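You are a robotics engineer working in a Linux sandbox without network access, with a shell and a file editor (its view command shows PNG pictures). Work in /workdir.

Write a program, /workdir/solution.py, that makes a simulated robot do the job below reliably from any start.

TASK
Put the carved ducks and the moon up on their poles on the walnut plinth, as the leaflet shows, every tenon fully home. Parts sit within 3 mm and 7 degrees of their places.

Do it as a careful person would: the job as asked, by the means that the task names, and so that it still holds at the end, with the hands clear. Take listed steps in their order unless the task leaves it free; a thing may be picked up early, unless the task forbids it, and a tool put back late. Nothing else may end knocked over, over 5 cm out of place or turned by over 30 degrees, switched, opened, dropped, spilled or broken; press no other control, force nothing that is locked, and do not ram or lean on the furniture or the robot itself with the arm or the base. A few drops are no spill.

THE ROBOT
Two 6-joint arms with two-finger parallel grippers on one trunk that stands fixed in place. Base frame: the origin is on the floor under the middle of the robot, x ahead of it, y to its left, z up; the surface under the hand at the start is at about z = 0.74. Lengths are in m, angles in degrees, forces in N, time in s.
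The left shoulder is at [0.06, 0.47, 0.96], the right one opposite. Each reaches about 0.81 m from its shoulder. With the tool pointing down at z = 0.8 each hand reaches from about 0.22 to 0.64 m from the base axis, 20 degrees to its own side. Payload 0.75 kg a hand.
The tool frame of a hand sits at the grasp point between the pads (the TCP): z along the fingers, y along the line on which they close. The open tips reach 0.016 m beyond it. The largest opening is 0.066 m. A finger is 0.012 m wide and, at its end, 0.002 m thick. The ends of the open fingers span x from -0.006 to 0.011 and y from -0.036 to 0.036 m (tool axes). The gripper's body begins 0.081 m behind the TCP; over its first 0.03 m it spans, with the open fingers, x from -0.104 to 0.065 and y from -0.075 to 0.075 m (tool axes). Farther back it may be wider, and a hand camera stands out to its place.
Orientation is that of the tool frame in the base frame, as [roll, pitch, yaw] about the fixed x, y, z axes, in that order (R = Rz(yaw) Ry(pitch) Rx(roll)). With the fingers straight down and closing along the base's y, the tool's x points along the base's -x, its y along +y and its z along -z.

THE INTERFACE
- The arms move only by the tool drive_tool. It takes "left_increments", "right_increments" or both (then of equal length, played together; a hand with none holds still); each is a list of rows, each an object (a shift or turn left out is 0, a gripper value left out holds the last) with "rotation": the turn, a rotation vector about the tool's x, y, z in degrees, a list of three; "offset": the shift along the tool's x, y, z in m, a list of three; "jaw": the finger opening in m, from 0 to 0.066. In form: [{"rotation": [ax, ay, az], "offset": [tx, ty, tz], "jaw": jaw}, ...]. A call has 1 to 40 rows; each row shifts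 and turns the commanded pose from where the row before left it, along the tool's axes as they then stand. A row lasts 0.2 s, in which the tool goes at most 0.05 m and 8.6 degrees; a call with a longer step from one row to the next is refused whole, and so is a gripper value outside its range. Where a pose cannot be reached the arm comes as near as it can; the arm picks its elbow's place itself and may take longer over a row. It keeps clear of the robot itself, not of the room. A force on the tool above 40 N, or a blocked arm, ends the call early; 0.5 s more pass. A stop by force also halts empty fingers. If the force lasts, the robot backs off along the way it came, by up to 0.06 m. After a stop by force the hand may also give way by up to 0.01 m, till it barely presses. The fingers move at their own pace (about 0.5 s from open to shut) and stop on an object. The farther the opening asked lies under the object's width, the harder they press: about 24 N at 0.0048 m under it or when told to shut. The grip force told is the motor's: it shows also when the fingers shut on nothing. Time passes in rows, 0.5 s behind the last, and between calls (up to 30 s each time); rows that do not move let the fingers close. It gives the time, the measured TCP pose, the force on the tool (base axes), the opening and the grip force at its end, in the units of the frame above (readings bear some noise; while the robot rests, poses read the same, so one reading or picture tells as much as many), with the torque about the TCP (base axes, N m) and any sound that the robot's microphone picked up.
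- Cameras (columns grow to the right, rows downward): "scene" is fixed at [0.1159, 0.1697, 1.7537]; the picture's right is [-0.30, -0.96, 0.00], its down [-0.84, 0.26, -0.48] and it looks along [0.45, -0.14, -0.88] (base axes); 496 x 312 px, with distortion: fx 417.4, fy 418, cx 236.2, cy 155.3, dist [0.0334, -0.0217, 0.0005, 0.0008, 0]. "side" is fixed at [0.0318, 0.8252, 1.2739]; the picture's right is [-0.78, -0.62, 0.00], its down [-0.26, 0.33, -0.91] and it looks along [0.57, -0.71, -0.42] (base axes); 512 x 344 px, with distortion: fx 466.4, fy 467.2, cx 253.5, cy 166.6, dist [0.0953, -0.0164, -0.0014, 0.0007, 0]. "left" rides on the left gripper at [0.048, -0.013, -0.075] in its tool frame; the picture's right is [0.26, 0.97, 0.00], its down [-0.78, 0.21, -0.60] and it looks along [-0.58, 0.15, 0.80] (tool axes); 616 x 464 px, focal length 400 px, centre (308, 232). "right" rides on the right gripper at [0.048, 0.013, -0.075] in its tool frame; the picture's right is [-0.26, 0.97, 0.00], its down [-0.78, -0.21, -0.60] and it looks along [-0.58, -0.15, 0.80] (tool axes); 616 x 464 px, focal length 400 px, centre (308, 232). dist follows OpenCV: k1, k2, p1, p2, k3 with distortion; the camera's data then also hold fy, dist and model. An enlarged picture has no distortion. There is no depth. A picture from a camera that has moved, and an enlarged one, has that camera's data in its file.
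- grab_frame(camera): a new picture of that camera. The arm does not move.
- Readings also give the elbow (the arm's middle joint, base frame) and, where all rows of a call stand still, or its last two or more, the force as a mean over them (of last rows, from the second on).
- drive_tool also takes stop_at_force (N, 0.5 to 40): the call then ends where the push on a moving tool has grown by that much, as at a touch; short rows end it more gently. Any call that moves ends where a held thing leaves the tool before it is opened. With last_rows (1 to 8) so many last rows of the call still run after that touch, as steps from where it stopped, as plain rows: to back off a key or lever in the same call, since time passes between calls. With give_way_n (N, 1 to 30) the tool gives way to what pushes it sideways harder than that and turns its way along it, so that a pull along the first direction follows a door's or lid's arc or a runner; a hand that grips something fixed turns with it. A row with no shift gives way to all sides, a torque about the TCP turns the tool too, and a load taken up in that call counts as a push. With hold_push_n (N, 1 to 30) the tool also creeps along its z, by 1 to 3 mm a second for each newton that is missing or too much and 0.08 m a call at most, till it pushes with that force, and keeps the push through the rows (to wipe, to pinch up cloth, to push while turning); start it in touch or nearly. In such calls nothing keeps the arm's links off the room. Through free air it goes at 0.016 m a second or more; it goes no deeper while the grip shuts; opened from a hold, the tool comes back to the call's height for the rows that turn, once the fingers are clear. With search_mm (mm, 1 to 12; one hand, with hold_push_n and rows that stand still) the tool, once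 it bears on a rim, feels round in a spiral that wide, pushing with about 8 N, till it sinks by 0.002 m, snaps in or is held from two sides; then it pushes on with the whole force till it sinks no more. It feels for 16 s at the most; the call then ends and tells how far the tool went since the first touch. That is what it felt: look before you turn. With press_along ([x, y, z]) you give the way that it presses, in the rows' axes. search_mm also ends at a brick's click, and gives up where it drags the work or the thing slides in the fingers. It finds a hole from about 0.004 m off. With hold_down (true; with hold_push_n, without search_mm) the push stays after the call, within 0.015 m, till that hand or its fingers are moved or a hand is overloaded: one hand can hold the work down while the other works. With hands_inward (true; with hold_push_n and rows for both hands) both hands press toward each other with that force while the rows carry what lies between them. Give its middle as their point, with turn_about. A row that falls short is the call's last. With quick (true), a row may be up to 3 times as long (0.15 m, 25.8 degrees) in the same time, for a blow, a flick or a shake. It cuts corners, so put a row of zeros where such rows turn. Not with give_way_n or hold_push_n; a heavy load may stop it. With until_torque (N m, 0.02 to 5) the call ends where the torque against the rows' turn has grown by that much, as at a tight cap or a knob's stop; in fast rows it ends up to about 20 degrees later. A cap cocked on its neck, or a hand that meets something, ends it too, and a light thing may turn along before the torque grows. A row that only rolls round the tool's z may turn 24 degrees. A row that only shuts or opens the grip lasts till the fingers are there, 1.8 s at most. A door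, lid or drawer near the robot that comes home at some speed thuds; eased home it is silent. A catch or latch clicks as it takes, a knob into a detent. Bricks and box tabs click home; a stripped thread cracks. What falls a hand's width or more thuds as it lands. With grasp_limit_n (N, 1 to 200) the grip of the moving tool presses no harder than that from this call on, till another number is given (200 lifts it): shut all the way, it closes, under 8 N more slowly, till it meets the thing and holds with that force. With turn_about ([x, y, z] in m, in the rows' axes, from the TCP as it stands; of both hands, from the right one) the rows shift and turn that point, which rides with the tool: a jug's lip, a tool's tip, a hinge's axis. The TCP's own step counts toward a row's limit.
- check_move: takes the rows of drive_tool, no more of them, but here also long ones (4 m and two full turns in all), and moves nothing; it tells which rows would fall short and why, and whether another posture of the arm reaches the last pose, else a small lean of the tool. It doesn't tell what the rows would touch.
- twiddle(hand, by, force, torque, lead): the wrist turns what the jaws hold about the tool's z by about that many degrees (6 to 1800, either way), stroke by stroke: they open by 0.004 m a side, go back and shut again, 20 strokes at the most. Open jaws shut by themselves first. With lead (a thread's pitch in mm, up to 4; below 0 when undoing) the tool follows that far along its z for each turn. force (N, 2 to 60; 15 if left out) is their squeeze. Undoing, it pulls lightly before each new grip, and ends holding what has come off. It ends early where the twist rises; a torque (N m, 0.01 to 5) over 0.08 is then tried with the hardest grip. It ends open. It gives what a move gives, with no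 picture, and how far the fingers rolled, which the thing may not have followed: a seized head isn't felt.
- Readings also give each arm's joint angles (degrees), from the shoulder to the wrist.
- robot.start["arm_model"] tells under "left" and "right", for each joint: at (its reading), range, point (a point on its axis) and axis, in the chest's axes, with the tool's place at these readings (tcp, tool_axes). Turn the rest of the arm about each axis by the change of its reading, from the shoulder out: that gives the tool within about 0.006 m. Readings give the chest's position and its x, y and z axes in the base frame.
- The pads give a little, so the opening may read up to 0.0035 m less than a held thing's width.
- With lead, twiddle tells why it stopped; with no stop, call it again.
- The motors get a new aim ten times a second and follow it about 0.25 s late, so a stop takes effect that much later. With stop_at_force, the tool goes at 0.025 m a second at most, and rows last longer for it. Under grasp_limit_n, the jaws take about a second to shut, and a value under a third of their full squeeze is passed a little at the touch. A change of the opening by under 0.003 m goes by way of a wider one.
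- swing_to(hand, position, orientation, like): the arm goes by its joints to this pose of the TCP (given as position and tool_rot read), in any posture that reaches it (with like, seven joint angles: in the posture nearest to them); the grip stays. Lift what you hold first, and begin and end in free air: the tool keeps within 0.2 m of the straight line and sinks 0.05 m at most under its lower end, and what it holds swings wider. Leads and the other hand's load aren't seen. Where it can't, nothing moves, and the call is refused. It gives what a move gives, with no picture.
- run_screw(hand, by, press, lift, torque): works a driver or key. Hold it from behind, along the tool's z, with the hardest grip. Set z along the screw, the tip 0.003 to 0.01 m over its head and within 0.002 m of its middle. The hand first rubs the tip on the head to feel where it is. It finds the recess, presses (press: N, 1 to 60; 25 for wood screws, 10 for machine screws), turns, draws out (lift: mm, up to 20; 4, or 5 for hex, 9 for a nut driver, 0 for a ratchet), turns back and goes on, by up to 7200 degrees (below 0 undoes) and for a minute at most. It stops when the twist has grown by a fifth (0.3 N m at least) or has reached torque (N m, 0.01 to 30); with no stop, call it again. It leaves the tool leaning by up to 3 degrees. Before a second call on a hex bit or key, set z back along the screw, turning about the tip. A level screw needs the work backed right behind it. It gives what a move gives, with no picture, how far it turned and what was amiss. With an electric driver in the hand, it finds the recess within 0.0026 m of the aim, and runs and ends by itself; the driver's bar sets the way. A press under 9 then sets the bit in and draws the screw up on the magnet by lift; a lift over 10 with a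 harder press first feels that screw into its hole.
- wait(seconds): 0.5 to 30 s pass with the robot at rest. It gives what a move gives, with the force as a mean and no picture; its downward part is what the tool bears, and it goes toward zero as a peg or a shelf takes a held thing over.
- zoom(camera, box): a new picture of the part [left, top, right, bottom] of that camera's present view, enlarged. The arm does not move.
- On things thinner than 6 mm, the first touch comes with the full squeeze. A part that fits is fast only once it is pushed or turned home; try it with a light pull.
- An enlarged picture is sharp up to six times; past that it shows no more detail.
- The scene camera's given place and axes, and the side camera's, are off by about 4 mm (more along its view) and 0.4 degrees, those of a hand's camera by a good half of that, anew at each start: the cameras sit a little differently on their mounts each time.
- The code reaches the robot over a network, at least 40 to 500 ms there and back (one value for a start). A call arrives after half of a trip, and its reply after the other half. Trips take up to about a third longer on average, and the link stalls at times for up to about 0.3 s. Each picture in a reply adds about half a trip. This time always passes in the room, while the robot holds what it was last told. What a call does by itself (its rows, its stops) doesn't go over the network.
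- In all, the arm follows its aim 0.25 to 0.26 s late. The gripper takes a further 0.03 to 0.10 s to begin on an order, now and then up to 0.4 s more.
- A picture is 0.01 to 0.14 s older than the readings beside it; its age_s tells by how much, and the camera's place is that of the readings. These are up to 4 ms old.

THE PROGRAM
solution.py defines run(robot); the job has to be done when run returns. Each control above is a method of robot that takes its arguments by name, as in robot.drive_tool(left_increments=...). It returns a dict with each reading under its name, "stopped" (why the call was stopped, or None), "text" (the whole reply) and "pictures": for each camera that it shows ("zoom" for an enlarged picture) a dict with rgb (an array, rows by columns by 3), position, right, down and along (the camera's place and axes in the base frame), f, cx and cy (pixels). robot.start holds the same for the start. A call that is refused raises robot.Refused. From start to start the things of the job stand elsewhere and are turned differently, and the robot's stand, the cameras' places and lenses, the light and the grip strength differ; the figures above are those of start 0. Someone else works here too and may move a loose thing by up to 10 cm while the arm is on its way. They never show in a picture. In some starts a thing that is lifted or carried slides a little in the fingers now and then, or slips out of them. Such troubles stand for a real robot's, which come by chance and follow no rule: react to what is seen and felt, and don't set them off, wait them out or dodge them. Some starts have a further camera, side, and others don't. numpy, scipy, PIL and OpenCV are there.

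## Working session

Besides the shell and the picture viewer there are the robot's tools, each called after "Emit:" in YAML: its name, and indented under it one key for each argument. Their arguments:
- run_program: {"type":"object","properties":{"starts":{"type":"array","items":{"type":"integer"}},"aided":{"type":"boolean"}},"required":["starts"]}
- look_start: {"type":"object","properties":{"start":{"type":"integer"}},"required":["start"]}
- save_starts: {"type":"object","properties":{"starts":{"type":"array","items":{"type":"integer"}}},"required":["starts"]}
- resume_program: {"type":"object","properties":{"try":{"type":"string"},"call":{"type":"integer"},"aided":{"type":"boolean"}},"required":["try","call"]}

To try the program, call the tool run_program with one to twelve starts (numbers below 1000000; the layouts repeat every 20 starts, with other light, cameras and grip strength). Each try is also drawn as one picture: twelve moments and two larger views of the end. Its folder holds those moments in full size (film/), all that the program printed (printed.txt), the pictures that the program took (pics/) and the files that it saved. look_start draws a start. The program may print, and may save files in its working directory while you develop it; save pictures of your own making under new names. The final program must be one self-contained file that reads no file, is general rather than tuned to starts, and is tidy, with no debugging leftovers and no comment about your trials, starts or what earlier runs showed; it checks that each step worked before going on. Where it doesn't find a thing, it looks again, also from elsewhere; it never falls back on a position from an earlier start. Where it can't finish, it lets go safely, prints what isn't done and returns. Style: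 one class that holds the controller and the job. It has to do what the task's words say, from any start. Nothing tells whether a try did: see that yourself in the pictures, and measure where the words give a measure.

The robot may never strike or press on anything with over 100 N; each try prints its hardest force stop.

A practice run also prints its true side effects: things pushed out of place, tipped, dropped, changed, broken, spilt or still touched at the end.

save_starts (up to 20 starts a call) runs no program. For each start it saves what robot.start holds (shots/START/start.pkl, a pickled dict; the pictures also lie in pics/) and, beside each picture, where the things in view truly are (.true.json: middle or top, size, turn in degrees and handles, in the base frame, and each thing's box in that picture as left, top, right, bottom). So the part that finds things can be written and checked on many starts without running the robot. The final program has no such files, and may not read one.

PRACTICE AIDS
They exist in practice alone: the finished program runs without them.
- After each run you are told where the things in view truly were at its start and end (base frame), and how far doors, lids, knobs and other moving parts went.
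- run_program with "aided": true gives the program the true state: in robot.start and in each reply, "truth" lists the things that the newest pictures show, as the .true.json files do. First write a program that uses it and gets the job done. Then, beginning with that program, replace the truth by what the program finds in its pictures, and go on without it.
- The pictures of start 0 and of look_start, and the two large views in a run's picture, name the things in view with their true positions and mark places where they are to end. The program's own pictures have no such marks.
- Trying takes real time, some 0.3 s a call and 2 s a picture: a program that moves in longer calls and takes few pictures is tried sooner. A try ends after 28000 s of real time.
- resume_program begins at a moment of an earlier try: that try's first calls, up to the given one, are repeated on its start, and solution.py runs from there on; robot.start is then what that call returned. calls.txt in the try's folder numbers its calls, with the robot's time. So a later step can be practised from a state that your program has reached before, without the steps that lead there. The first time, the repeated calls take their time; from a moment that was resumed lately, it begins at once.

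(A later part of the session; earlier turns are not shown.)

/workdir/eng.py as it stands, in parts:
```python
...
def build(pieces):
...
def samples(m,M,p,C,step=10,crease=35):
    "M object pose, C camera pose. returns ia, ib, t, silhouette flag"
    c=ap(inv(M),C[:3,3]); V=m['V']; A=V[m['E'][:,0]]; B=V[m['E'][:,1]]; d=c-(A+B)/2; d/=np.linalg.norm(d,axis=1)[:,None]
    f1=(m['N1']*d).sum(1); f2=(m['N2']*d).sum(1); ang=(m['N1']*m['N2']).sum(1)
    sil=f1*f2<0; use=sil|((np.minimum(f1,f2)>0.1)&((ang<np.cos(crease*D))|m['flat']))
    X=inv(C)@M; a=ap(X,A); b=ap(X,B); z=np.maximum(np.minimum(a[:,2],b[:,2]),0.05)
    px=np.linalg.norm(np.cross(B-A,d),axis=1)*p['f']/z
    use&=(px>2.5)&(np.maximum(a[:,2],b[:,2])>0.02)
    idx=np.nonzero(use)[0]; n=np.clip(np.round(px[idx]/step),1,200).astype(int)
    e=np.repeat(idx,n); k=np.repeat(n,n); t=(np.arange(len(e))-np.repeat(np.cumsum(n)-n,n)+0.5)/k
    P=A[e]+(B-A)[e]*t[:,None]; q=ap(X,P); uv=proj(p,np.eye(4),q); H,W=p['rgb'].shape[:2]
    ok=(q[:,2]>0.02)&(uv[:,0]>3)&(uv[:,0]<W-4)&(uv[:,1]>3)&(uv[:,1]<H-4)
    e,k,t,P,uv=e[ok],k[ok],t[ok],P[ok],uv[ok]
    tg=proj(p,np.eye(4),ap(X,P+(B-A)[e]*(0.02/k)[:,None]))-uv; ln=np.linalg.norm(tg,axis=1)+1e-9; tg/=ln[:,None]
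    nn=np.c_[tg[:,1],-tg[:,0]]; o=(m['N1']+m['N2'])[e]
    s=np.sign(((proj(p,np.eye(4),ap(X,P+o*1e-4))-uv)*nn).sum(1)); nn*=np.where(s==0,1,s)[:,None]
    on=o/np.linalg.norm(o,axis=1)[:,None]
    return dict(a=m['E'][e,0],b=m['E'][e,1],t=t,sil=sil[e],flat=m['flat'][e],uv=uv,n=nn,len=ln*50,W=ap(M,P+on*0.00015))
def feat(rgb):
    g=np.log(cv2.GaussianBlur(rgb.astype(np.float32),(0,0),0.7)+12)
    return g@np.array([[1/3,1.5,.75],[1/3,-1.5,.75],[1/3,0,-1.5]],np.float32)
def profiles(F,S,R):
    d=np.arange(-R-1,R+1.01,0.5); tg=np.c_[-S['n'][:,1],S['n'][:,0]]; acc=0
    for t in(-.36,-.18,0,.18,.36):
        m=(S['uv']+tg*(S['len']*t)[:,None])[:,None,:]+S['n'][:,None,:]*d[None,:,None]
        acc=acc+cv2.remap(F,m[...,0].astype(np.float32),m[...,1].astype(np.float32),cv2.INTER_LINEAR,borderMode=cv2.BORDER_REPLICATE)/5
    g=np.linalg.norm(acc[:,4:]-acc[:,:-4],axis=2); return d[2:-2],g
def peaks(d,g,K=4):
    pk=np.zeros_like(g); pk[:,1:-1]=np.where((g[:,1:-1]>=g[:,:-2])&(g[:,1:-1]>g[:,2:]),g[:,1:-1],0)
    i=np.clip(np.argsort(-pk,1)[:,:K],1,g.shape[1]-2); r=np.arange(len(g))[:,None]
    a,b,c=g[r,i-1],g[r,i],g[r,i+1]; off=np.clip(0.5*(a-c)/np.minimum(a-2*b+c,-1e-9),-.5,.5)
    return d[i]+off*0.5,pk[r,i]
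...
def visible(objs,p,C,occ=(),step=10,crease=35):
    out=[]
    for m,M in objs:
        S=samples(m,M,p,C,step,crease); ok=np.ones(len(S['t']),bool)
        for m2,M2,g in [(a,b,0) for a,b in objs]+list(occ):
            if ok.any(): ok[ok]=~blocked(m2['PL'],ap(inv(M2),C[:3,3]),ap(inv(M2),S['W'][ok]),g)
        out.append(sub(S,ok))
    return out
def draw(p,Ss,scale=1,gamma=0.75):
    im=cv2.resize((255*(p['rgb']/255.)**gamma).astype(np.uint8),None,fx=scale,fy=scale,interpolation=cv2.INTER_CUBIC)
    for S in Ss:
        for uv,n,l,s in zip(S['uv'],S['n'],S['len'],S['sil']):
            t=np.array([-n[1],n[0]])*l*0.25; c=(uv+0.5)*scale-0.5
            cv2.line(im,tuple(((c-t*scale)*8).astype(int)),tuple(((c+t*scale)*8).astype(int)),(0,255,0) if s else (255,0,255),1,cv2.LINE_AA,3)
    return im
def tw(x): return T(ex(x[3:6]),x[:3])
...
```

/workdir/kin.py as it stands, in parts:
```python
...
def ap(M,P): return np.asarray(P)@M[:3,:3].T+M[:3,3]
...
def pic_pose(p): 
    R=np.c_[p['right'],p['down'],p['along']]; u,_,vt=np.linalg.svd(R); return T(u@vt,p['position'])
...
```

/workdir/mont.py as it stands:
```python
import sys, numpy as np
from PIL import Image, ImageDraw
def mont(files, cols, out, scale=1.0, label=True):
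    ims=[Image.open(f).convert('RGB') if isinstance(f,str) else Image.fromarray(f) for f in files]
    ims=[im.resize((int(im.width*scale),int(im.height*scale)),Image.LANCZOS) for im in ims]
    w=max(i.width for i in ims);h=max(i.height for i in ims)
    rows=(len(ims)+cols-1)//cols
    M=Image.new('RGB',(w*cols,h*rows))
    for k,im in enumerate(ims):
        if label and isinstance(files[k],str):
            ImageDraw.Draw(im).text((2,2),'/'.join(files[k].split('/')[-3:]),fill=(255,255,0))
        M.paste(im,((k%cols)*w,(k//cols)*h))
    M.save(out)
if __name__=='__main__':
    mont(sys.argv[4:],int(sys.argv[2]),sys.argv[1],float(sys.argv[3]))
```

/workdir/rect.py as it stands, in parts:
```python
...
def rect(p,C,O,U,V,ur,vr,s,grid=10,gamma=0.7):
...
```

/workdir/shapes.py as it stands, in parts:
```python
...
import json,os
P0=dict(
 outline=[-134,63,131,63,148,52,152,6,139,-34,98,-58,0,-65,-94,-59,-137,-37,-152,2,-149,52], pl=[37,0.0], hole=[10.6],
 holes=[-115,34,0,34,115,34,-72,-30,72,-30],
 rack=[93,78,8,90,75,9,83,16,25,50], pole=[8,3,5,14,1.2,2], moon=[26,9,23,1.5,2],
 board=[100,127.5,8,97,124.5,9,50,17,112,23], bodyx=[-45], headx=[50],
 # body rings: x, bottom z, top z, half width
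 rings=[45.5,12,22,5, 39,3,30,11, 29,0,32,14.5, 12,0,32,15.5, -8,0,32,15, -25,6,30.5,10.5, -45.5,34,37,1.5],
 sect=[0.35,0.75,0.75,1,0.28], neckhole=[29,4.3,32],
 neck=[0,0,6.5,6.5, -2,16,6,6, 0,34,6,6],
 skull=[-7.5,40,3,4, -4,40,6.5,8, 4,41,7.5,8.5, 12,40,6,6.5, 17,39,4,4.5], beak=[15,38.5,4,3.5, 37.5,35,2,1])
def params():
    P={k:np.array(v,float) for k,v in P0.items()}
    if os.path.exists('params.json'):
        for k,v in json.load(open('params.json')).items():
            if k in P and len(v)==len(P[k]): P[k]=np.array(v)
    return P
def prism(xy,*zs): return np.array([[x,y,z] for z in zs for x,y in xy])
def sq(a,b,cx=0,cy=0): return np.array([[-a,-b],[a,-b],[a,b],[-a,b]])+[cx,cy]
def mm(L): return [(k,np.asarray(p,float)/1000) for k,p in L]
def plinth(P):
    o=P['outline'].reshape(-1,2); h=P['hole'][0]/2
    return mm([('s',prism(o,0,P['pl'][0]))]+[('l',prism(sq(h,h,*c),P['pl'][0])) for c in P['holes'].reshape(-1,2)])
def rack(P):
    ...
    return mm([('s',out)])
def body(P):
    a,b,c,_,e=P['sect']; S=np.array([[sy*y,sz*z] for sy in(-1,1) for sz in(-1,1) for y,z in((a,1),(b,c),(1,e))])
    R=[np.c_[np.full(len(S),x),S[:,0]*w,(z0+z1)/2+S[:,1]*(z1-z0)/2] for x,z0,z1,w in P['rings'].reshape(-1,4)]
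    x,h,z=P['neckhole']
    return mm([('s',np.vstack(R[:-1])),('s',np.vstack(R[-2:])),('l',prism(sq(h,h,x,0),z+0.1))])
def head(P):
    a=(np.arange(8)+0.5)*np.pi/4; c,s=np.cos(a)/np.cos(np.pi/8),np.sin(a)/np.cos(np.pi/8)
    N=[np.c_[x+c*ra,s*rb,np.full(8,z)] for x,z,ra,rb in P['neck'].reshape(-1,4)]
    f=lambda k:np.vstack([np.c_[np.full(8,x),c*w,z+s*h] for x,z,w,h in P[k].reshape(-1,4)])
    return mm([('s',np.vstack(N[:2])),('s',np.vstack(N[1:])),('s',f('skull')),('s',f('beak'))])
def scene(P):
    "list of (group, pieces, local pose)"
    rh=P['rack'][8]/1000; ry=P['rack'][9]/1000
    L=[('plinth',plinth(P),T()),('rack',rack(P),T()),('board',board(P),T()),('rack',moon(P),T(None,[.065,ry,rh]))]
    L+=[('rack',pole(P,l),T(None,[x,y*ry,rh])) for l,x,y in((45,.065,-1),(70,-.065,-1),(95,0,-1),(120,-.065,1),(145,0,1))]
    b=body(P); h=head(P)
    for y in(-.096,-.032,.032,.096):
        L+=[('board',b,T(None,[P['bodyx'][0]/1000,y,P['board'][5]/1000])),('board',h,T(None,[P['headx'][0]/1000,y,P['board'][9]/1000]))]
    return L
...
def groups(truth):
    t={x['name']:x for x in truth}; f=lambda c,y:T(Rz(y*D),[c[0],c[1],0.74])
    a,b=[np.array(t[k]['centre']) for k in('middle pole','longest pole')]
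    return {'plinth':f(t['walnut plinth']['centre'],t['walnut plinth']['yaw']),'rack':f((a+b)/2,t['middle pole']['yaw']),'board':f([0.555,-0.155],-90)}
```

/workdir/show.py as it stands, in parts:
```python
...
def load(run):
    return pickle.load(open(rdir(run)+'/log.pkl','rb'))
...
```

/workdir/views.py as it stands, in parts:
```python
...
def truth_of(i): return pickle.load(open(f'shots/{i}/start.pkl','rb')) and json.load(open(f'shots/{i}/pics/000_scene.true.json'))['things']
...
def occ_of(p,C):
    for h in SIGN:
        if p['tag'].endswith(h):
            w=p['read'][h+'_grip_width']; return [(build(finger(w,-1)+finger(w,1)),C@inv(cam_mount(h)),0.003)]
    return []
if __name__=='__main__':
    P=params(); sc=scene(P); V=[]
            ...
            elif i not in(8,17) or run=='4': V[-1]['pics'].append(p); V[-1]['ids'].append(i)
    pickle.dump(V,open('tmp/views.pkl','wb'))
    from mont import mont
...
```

View /workdir/tmp/a.png

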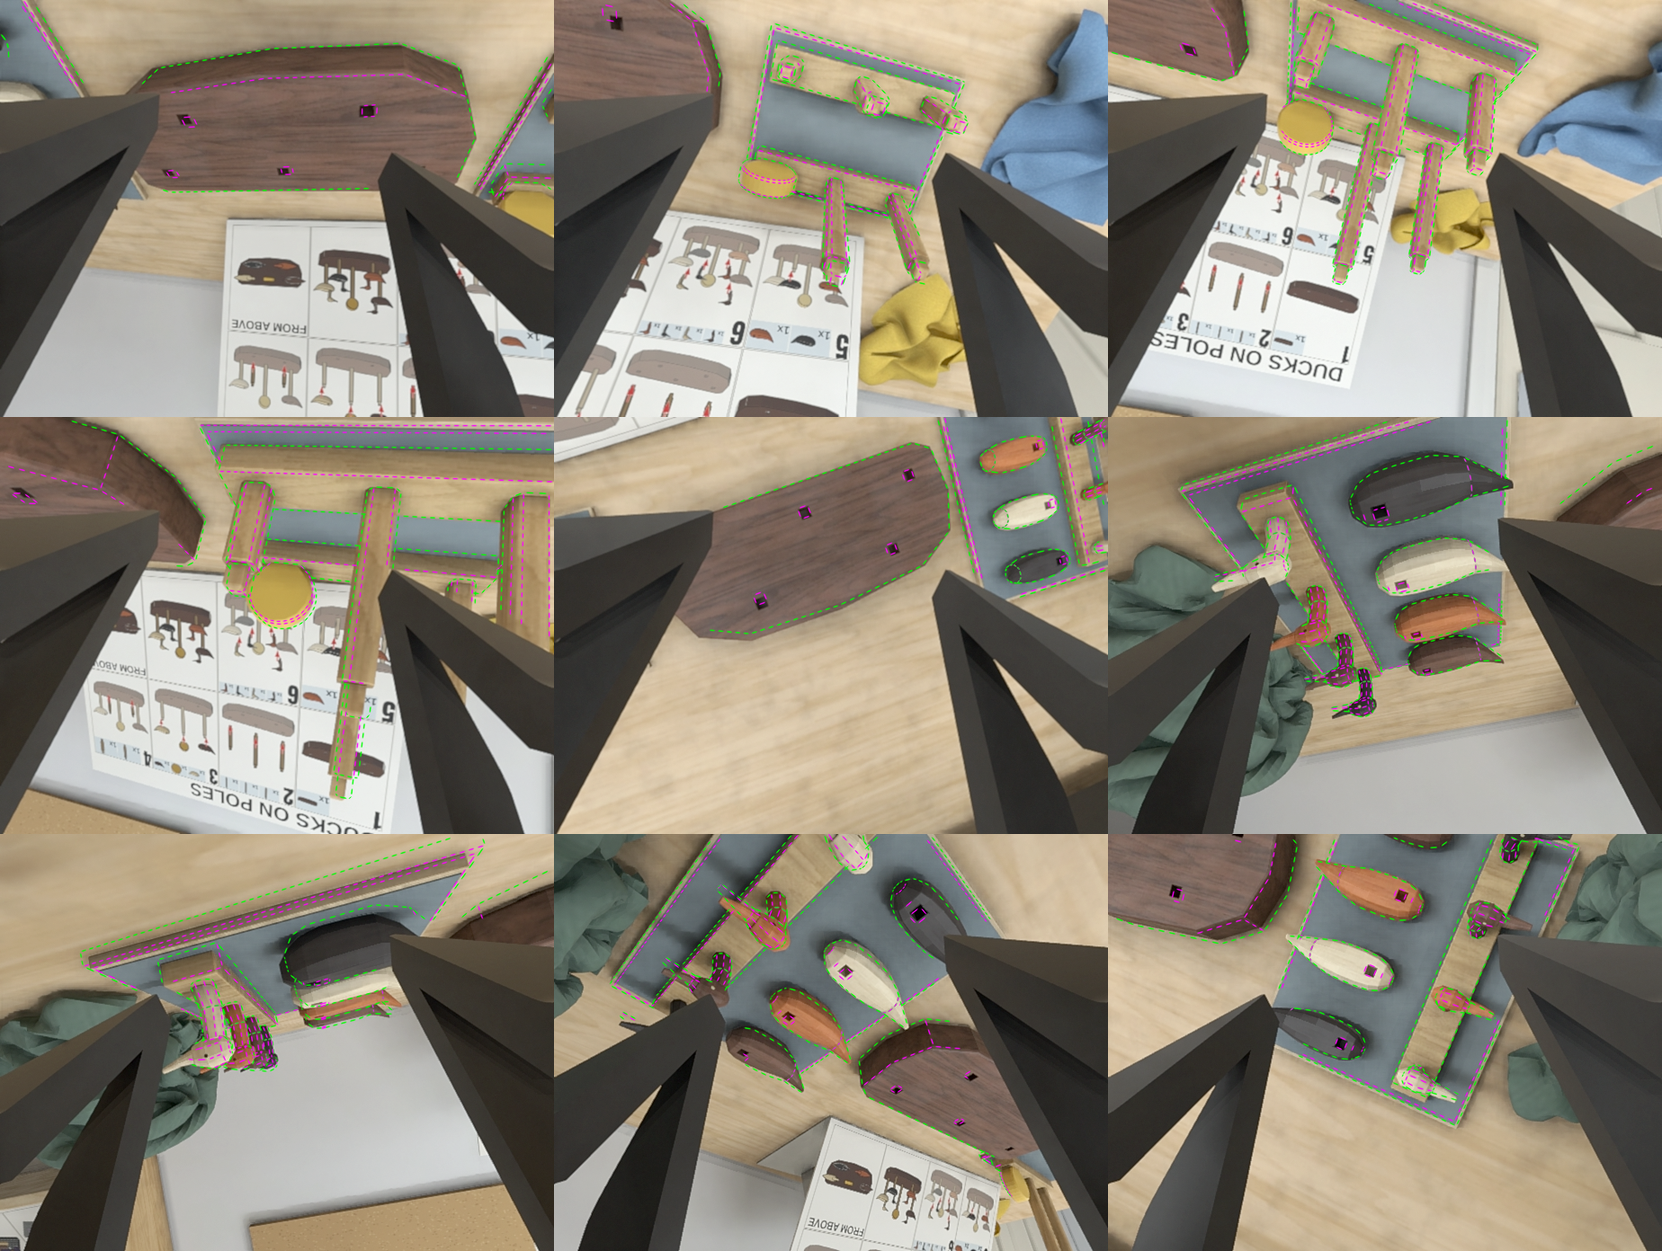

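```bash
cd /workdir; python3 - <<'EOF'
import re
s=open('shapes.py').read()
s=s.replace("pl=[37,0.0]","pl=[37,2.0,2.0]")
s=s.replace("""    return mm([('s',prism(o,0,P['pl'][0]))]""","""    e=np.roll(o,-1,0)-o; e/=np.linalg.norm(e,axis=1)[:,None]; n=np.c_[e[:,1],-e[:,0]]; m=n+np.roll(n,1,0); m/=(m*n).sum(1)[:,None]
    H,b,hb=P['pl']
    return mm([('s',np.r_[prism(o,0,H-hb),prism(o+m*b,H)])]""")
open('shapes.py','w').write(s)
EOF
cat > bundle.py <<'EOF'
from shapes import *; from views import truth_of, occ_of
import pickle,sys
np.set_printoptions(precision=2,suppress=True,linewidth=200)
def verts(P): return [ap(M,np.vstack([p for _,p in pc])) for g,pc,M in scene(P)]
def bundle(V,G,P,free,sched,sp=1.5,crease=35,prior=None):
    keys=[(k,i) for k in free for i in range(len(P[k]))]; sts=sorted(G); names=['plinth','rack','board']
    nP=len(keys); nG=9*len(sts); N=nP+nG+6*len(V); prior=prior or {k:P[k].copy() for k in P}
    for sig in sched:
        sc=scene(P); ms=[build(pc) for _,pc,_ in sc]; V0=verts(P); dV=[]
        for k,i in keys:
            Q={a:b.copy() for a,b in P.items()}; Q[k][i]+=0.01; dV.append([(a-b)/0.01 for a,b in zip(verts(Q),V0)])
        dV=[np.stack([d[o] for d in dV],-1) if nP else np.zeros(V0[o].shape+(0,)) for o in range(len(sc))]
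        data=[]
        for vi,v in enumerate(V):
            g=G[v['st']]; objs=[(m,g[n]@M) for m,(n,_,M) in zip(ms,sc)]; C=v['C']
            for p in v['pics']:
                if 'dist' in p: continue
                F=feat(p['rgb']); Ss=visible(objs,p,C,occ_of(p,C),crease=crease)
                for o,S in enumerate(Ss):
                    if not len(S['t']): continue
                    n=sc[o][0]; t=S['t'][:,None]; Pg=V0[o][S['a']]*(1-t)+V0[o][S['b']]*t; W=ap(g[n],Pg); c=ap(inv(C),W)
                    pxmm=p['f']/c[:,2]/1000
                    R=int(min(40,max(4,3*sig*np.median(pxmm)+2))); dk,wk=peaks(*profiles(F,S,R))
                    a=np.c_[S['n']*p['f']/c[:,2:],-(S['n']*c[:,:2]).sum(1)*p['f']/c[:,2]**2]
                    J=np.zeros((len(c),N)); J[:,nP+nG+6*vi:nP+nG+6*vi+6]=np.c_[-a,-np.cross(c,a)]
                    ag=a@C[:3,:3].T@g[n][:3,:3]; j=nP+9*sts.index(v['st'])+3*names.index(n)
                    J[:,j:j+3]=np.c_[ag[:,:2],np.cross(Pg,ag)[:,2]]
                    J[:,:nP]=np.einsum('ni,nik->nk',ag,dV[o][S['a']]*(1-t[...,None])+dV[o][S['b']]*t[...,None])
                    wk=np.minimum(wk/0.25,1)*wk/(wk.max(1,keepdims=True)+1e-9)*np.where(S['sil']|S['flat'],1,0.4)[:,None]
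                    data.append((J.astype(np.float32),dk,wk,np.hypot(sig*pxmm,0.5)))
        J=np.vstack([d[0] for d in data]); dk,wk,s=[np.concatenate([d[k] for d in data]) for k in(1,2,3)]
        w0=np.zeros(N); x0=np.zeros(N)
        for j,(k,i) in enumerate(keys): w0[j]=1/(sp if k!='sect' else 0.05)**2; x0[j]=prior[k][i]-P[k][i]
        for a,st in enumerate(sts):
            g0=groups(truth_of(st))
            for b,n in enumerate(names):
                j=nP+9*a+3*b; E=inv(G[st][n])@g0[n]; w0[j:j+3]=[1/.0002**2,1/.0002**2,1/(.2*D)**2]; x0[j:j+3]=[E[0,3],E[1,3],rv(E[:3,:3])[2]]
        for vi,v in enumerate(V):
            j=nP+nG+6*vi; E=inv(v['C'])@pic_pose(v['pics'][0]); hand=v['pics'][0]['tag'].split()[-1] in SIGN
            w0[j:j+6]=[1/(.015 if hand else .004)**2]*3+[1/((4 if hand else .4)*D)**2]*3; x0[j:j+6]=np.r_[E[:3,3],rv(E[:3,:3])]
        x=np.zeros(N)
        for it in range(6):
            r=dk-(J@x)[:,None]; pk=wk*np.exp(-.5*(r/s[:,None])**2); tot=pk.sum(1); w=tot/(tot+0.1)/s**2/8
            d=(pk*dk).sum(1)/(tot+1e-12); Jw=J*w[:,None].astype(np.float32)
            x=np.linalg.solve((Jw.T.astype(float)@J)+np.diag(w0),Jw.T@d+w0*x0)
        print(sig,len(J),(tot/(tot+.1)).mean())
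        for j,(k,i) in enumerate(keys): P[k][i]+=x[j]
        for a,st in enumerate(sts):
            for b,n in enumerate(names):
                j=nP+9*a+3*b; G[st][n]=G[st][n]@T(Rz(x[j+2]),[x[j],x[j+1],0])
        for vi,v in enumerate(V): v['C']=v['C']@tw(x[nP+nG+6*vi:nP+nG+6*vi+6])
def save(V,G,P):
    pickle.dump((V,G),open('tmp/views2.pkl','wb')); json.dump({k:np.round(v,3).tolist() for k,v in P.items()},open('params.json','w'))
def overlay(V,G,P,sel,cols=3,scale=1,crease=35):
    from mont import mont
    sc=scene(P); ms=[build(pc) for _,pc,_ in sc]; ims=[]
    for run,i in sel:
        v=[v for v in V if v['run']==run and i in v['ids']][0]; p=v['pics'][v['ids'].index(i)]
        objs=[(m,G[v['st']][n]@M) for m,(n,_,M) in zip(ms,sc)]
        ims.append(draw(p,visible(objs,p,v['C'],occ_of(p,v['C']),crease=crease)))
    mont(ims,cols,'tmp/a.png',scale)
if __name__=='__main__':
    V=pickle.load(open('tmp/views.pkl','rb')); G={st:groups(truth_of(st)) for st in(0,6,13,8)}; P=params()
    bundle(V,G,P,[],[4,3,2])
    bundle(V,G,P,list(P),[2,1.5,1,1,.6,.4,.3])
    save(V,G,P)
    for k in P: print(k,P[k])
    for v in V: E=inv(pic_pose(v['pics'][0]))@v['C']; print(v['run'],v['ids'][0],E[:3,3]*1000,rv(E[:3,:3])/D)
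    overlay(V,G,P,[('4',i) for i in(2,7,10,16,17,21,23,28)]+[('5_8',13)])
EOF
time python3 bundle.py
```

```text
4 36158 0.844480582873394
3 36241 0.833399950646056
2 36240 0.8087660891595069
2 36221 0.8275243983519743
1.5 34854 0.8133061285044109
1 36154 0.7881854457653038
1 34852 0.7924784910641768
0.6 35404 0.7553832993308838
0.4 35932 0.7204491341650028
0.3 35710 0.687845930414773
outline [-133.36   63.52  128.98   63.36  146.88   54.44  151.33    7.39  138.44  -32.51   99.54  -55.75    0.37  -63.63  -94.3   -57.86 -137.91  -35.94 -152.04    2.35 -149.08   53.19]
pl [37.03 -0.35  2.  ]
hole [10.28]
holes [-115.33   34.96   -0.11   35.04  114.75   35.09  -71.99  -28.82   71.96  -28.78]
rack [91.88 77.22  9.4  91.74 77.26 10.28 84.57 16.05 25.15 50.06]
pole [ 7.66  1.09  4.71 13.41 -0.36  2.  ]
moon [25.84  8.78 23.43  2.35  1.66]
board [ 97.94 124.42   9.18  97.93 124.45   9.42  48.8   15.71 114.63  23.35]
bodyx [-45.54]
headx [46.48]
rings [ 45.39  12.19  23.11   5.    38.29   4.83  28.78  11.33  29.56   0.59  30.13  14.49  13.17  -2.12  29.93  16.08  -9.85  -1.13  27.89  14.56 -24.51   6.78  27.44  10.66 -45.6   33.35  36.59   1.96]
sect [0.31 0.79 0.86 1.   0.38]
neckhole [29.   4.3 32. ]
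neck [ 2.35  0.53  6.53  6.52 -0.45 13.65  6.19  6.21 -0.91 32.6   6.12  5.94]
skull [-9.76 39.03  2.82  3.54 -4.18 38.08  6.95  9.2   4.74 39.4   7.45  9.99 11.82 39.54  5.63  6.22 14.55 40.32  4.97  5.76]
beak [14.75 39.79  4.74  4.57 35.57 43.78  2.56 -0.07]
4 0 [ 3.85  6.76 -3.81] [ 1.77 -0.03 -3.71]
4 3 [ 7.9   4.04 -5.13] [ 1.17 -3.98 -1.36]
4 6 [ 3.93  4.98 -1.75] [ 1.23  0.83 -3.54]
4 9 [ 9.92  5.78 -0.22] [-1.39  2.99 -2.56]
4 12 [-11.5   -0.36  -4.48] [-0.99  3.98 -0.61]
4 15 [ 5.38 -4.88 -6.15] [-1.08  1.96  1.17]
4 19 [  4.82  -3.01 -14.07] [2.12 1.44 0.87]
4 22 [ 6.49 -1.08  0.97] [-2.25 -0.76 -0.95]
4 26 [-5.66  4.72 -3.67] [ 2.5  -0.04 -0.39]
5_6 0 [-1.61  1.03  4.85] [ 0.32 -0.04 -0.08]
5_6 9 [-0.69 -0.67  3.42] [-0.15  0.2   0.2 ]
5_13 0 [ 0.15 -0.95 -3.68] [ 0.23  0.09 -0.08]
5_13 9 [-0.76 -0.79  3.94] [-0.01  0.2  -0.05]
5_8 0 [-0.96  2.52  5.46] [ 0.2   0.13 -0.2 ]
5_8 9 [ 3.28 -2.42  2.26] [ 0.24 -0.14 -0.05]
real	1m44.424s
user	1m31.799s
sys	0m27.675s
```

View /workdir/tmp/a.png

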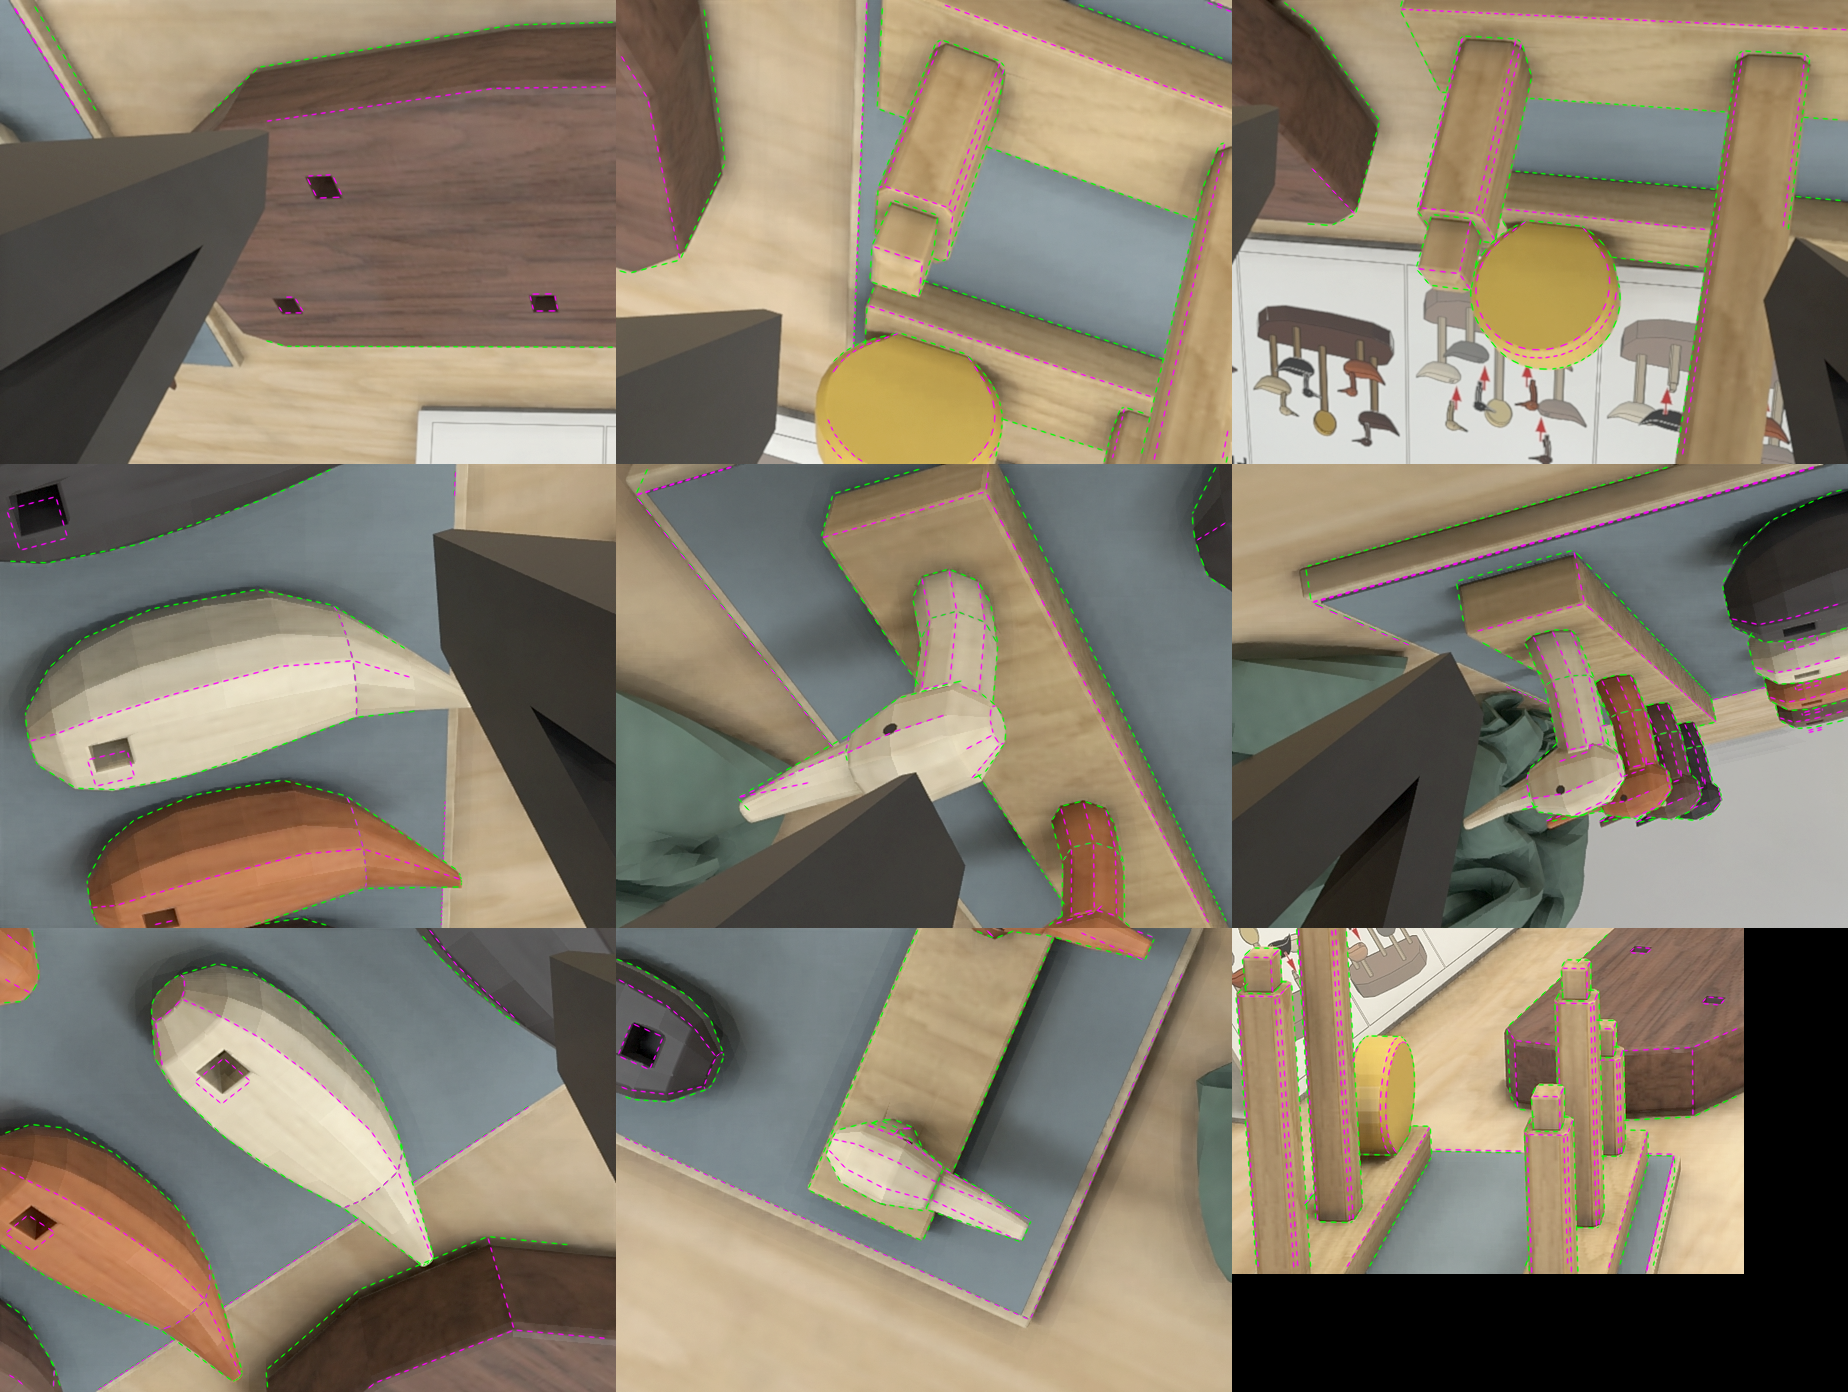

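```bash
cd /workdir; python3 - <<'EOF'
from bundle import *; from rect import rect
V,G=pickle.load(open('tmp/views2.pkl','rb'))
def get(run,i):
    v=[v for v in V if v['run']==run and i in v['ids']][0]; return v['pics'][v['ids'].index(i)],v['C']
def enh(p):
    p=dict(p); g=p['rgb'].astype(np.float32); g=cv2.GaussianBlur(g,(0,0),0.8); p['rgb']=np.clip(g+3*(g-cv2.GaussianBlur(g,(0,0),5))-25,0,255).astype(np.uint8); return p
ims=[]
p,C=get('4',27); ims.append(rect(enh(p),C,[0.523,-0.11,0.779],[0,-1,0],[1,0,0],(-50,50),(-25,25),9,gamma=1))
p,C=get('4',16); ims.append(rect(enh(p),C,[0.523,-0.11,0.779],[0,-1,0],[1,0,0],(-50,50),(-35,15),9,gamma=1))
p,C=get('4',20); ims.append(rect(enh(p),C,[0.459-0.0155,-0.11,0.749],[0,-1,0],[0,0,1],(-50,50),(-8,42),9,gamma=0.45))
p,C=get('4',21); ims.append(rect(enh(p),C,[0.459,-0.2015,0.763],[0,-1,0],[0,0,1],(-40,60),(-5,55),9,gamma=1))
p,C=get('4',4); ims.append(rect(enh(p),C,[0.51,0.345,0.81],[0,-1,0],[1,0,0],(-25,25),(-14,14),18,grid=5,gamma=1))
p,C=get('4',10); ims.append(rect(enh(p),C,[0.505,0.345,0.81],[0,-1,0],[0,0,1],(-25,25),(-8,20),18,grid=5,gamma=1))
from mont import mont; mont(ims,2,'tmp/a.png',1)
EOF
```

```text
(no output)
```

View /workdir/tmp/a.png

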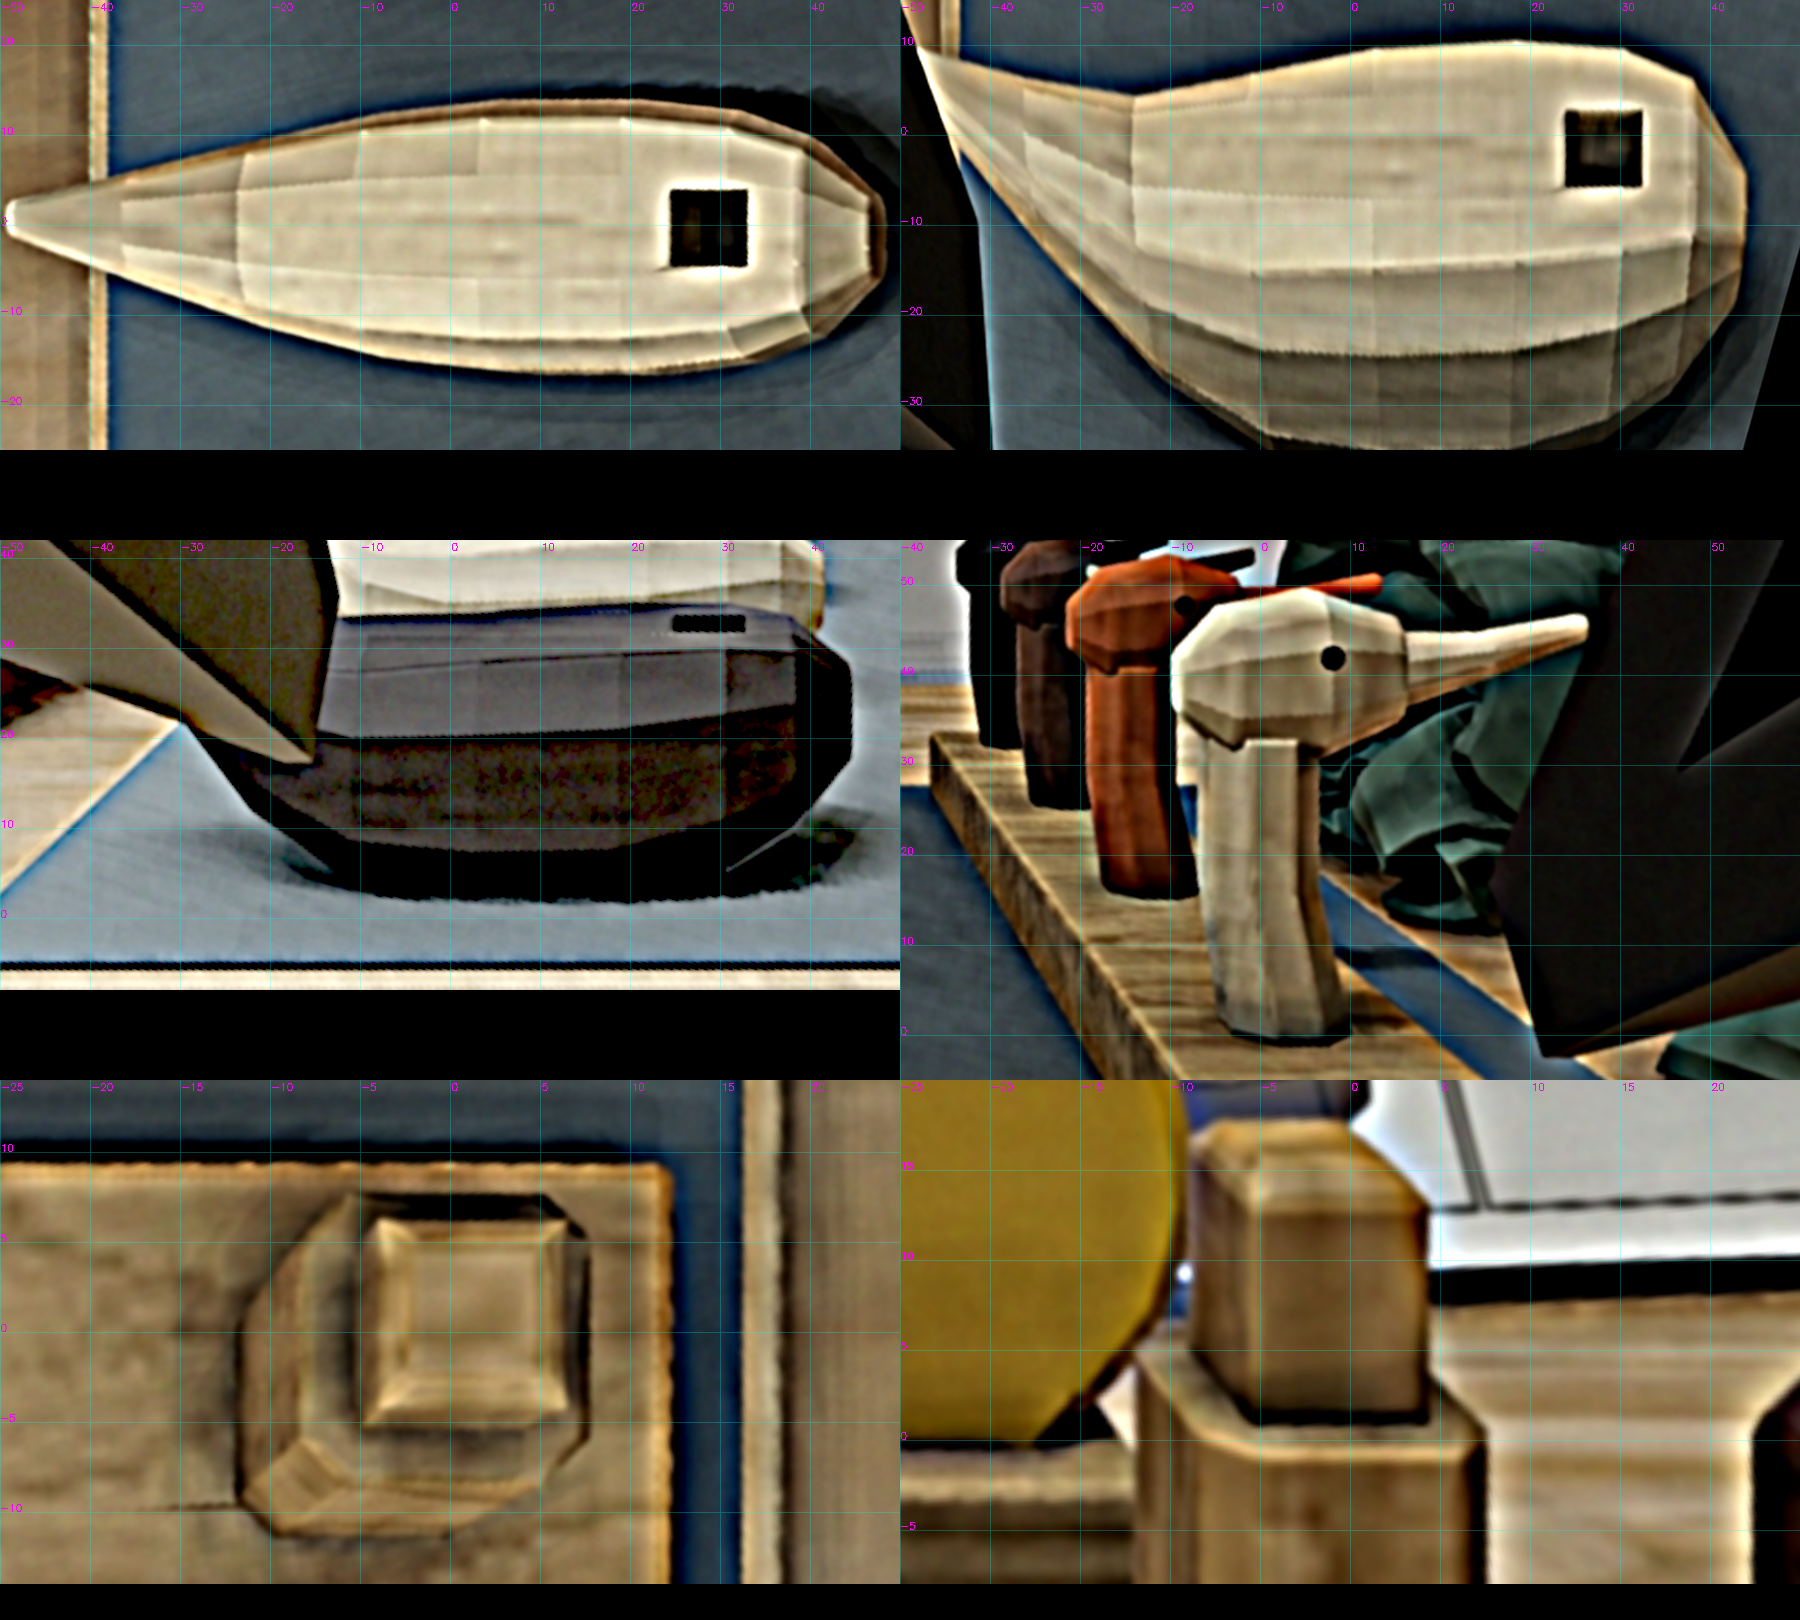

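```bash
cd /workdir; python3 - <<'EOF'
import json
s=open('shapes.py').read()
a=s.index('P0=dict('); b=s.index('def params')
s=s[:a]+'''P0=dict(
 outline=[-134,64,130,64,148,55,153,7,139,-33,100,-57,0,-65,-95,-59,-138,-36,-153,2,-150,54], pl=[37,1.5,1.5], hole=[10.4],
 holes=[-115,35,0,35,115,35,-72,-29,72,-29],
 rack=[95,80,8,92,77,9,85,16,25,50], pole=[8,2.5,5,14,1.5,2], moon=[26,9,23.4,2,1.7],
 board=[100,127.5,8,97.5,124.5,9,49,16,115,23], bodyx=[-45.3], headx=[49],
 rings=[45.5,12,25,5, 38,5,30,11, 30,1,30,14, 18.5,0,30,15.5, 3,0,29.5,15.3, -10.5,0.5,28.5,13.5, -24,9,28,9.5, -36,21,32,5, -45.5,33,37,1.5],
 sect=[0.36,0.79,0.82,0.35, 0.4,0.79,0.82,0.35], neckhole=[28.3,4.2,30],
 neck=[0,0,7,6.7, -2.5,14,6.3,6.3, -3.3,24,6.2,6, -3.3,34,6.2,6],
 skull=[-12.3,38.5,3,3.5, -7.5,39,6.8,8.5, 2,40,7.5,9.5, 10,40.3,5.7,6.7, 13.3,40.5,4.3,4.5], beak=[12,40.5,4.4,4, 23,42.7,3.6,2.3, 33.3,45,2,1], se=[0.8,0.8])
'''+s[b:]
a=s.index('def body'); b=s.index('def scene')
s=s[:a]+'''def body(P):
    S=np.array([[sy*y,sz*z] for sy in(-1,1) for sz,(a,b,c,e) in((1,P['sect'][:4]),(-1,P['sect'][4:])) for y,z in((a,1),(b,c),(1,e))])
    R=[np.c_[np.full(len(S),x),S[:,0]*w,(z0+z1)/2+S[:,1]*(z1-z0)/2] for x,z0,z1,w in P['rings'].reshape(-1,4)]
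    x,h,z=P['neckhole']
    return mm([('s',np.vstack(R[:-2])),('s',np.vstack(R[-3:-1])),('s',np.vstack(R[-2:])),('l',prism(sq(h,h,x,0),z+0.1))])
def ring(n,e):
    a=(np.arange(n)+0.5)*2*np.pi/n; c,s=[np.sign(v)*np.abs(v)**e for v in(np.cos(a).round(9),np.sin(a).round(9))]; return c/c.max(),s/s.max()
def head(P):
    c,s=ring(10,P['se'][0])
    N=[np.c_[x+c*ra,s*rb,np.full(10,z)] for x,z,ra,rb in P['neck'].reshape(-1,4)]
    c,s=ring(10,P['se'][1])
    f=lambda k:np.vstack([np.c_[np.full(10,x),s*w,z+c*h] for x,z,w,h in P[k].reshape(-1,4)])
    return mm([('s',np.vstack(N[i:i+2])) for i in range(len(N)-1)]+[('s',f('skull')),('s',f('beak'))])
'''+s[b:]
open('shapes.py','w').write(s)
s=open('bundle.py').read()
s=s.replace("for k in free for i in range(len(P[k]))]","for k in free for i in range(len(P[k])) if (k,i) not in FIX]").replace("k!='sect'","k not in('sect','se')")
s=s.replace("def verts(P)","FIX={('board',0),('board',1),('board',2),('board',5),('board',9),('rack',8),('rack',5),('rack',9),('pl',0),('neck',0),('neck',1),('neck',13),('pole',3),('rings',13),('rings',17),('rack',0),('rack',1),('rack',2)}\ndef verts(P)")
open('bundle.py','w').write(s)
s=open('eng.py').read()
s=s.replace("W=ap(M,P+on*0.00015))","W=ap(M,P+on*0.00015+np.where(m['flat'][e,None],on*0.0005,0)),ok=inner(m,P,e))").replace("def feat(rgb)","""def inner(m,P,e):
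    "False where one of the edge's faces lies inside another piece"
    ok=np.ones(len(P),bool)
    if len(m['PL'])>1:
      for a,b in((m['N1'][e],m['N2'][e]),(m['N2'][e],m['N1'][e])):
        w=a*(a*b).sum(1)[:,None]-b; w/=np.linalg.norm(w,axis=1)[:,None]+1e-9; Q=P+w*0.0006+a*0.0001
        for k,pl in enumerate(m['PL']): ok&=~(((Q@pl[:,:3].T+pl[:,3]).max(1)<0)&(m['own'][e]!=k)&~m['flat'][e])
    return ok
def feat(rgb)""").replace("ok=np.ones(len(S['t']),bool)","ok=S['ok'].copy()")
open('eng.py','w').write(s)
EOF
rm params.json; cat > b2.py <<'EOF'
from bundle import *
V,G=pickle.load(open('tmp/views2.pkl','rb')); P=params()
bundle(V,G,P,[],[.7])
bundle(V,G,P,list(P),[.7,.5,.4,.3,.25,.2],sp=0.7,crease=18)
save(V,G,P)
for k in P: print(k,P[k])
overlay(V,G,P,[('4',i) for i in(16,17,21,23,24,20)],crease=18)
EOF
time python3 b2.py
```

```text
0.7 34771 0.7426211532382802
0.7 43488 0.7271823246641237
0.5 39270 0.720619225740852
0.4 39989 0.7045035098367511
0.3 38540 0.6714049332299107
0.25 38664 0.6530478024039971
0.2 38718 0.6349980038816174
outline [-133.36   63.77  129.52   63.51  147.71   54.57  152.11    8.36  138.91  -32.84   99.69  -56.17    0.3   -63.98  -94.14  -58.18 -138.1   -35.95 -152.11    1.85 -149.16   53.59]
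pl [37.  -0.1  1.5]
hole [10.31]
holes [-114.96   34.98    0.23   34.98  115.25   34.99  -71.84  -28.89   72.29  -28.95]
rack [95.   80.    8.   92.13 77.2   9.   84.87 15.59 25.   50.  ]
pole [ 7.93  2.49  4.97 14.    0.11  1.97]
moon [25.71  8.85 23.05  2.25  1.47]
board [100.   127.5    8.    97.14 124.71   9.    50.07  15.78 114.8   23.  ]
bodyx [-44.79]
headx [50.17]
rings [ 45.69  12.62  23.29   4.92  38.71   6.96  28.55  11.19  30.38   2.63  29.9   14.18  18.69   0.    29.74  15.6    2.17   0.    28.75  15.63 -11.06   0.42  27.43  14.   -24.12   8.66  26.73  10.86
 -36.    21.3   31.8    6.01 -45.32  33.65  37.22   1.98]
sect [0.35 0.8  0.89 0.39 0.4  0.8  0.95 0.51]
neckhole [28.65  4.24 28.28]
neck [ 0.    0.    6.41  6.68 -2.92 14.31  6.26  6.79 -3.23 23.91  6.13  6.53 -3.15 34.    6.3   6.94]
skull [-12.26  38.95   2.82   3.56  -6.86  38.74   7.22   8.77   2.98  39.86   7.64   9.38  11.34  40.17   5.13   6.18  12.66  40.08   4.72   4.61]
beak [12.16 39.76  4.99  3.36 23.08 42.02  4.16  1.74 33.02 44.89  2.17  1.41]
se [0.91 0.79]
real	1m20.555s
user	1m13.494s
sys	0m19.478s
```

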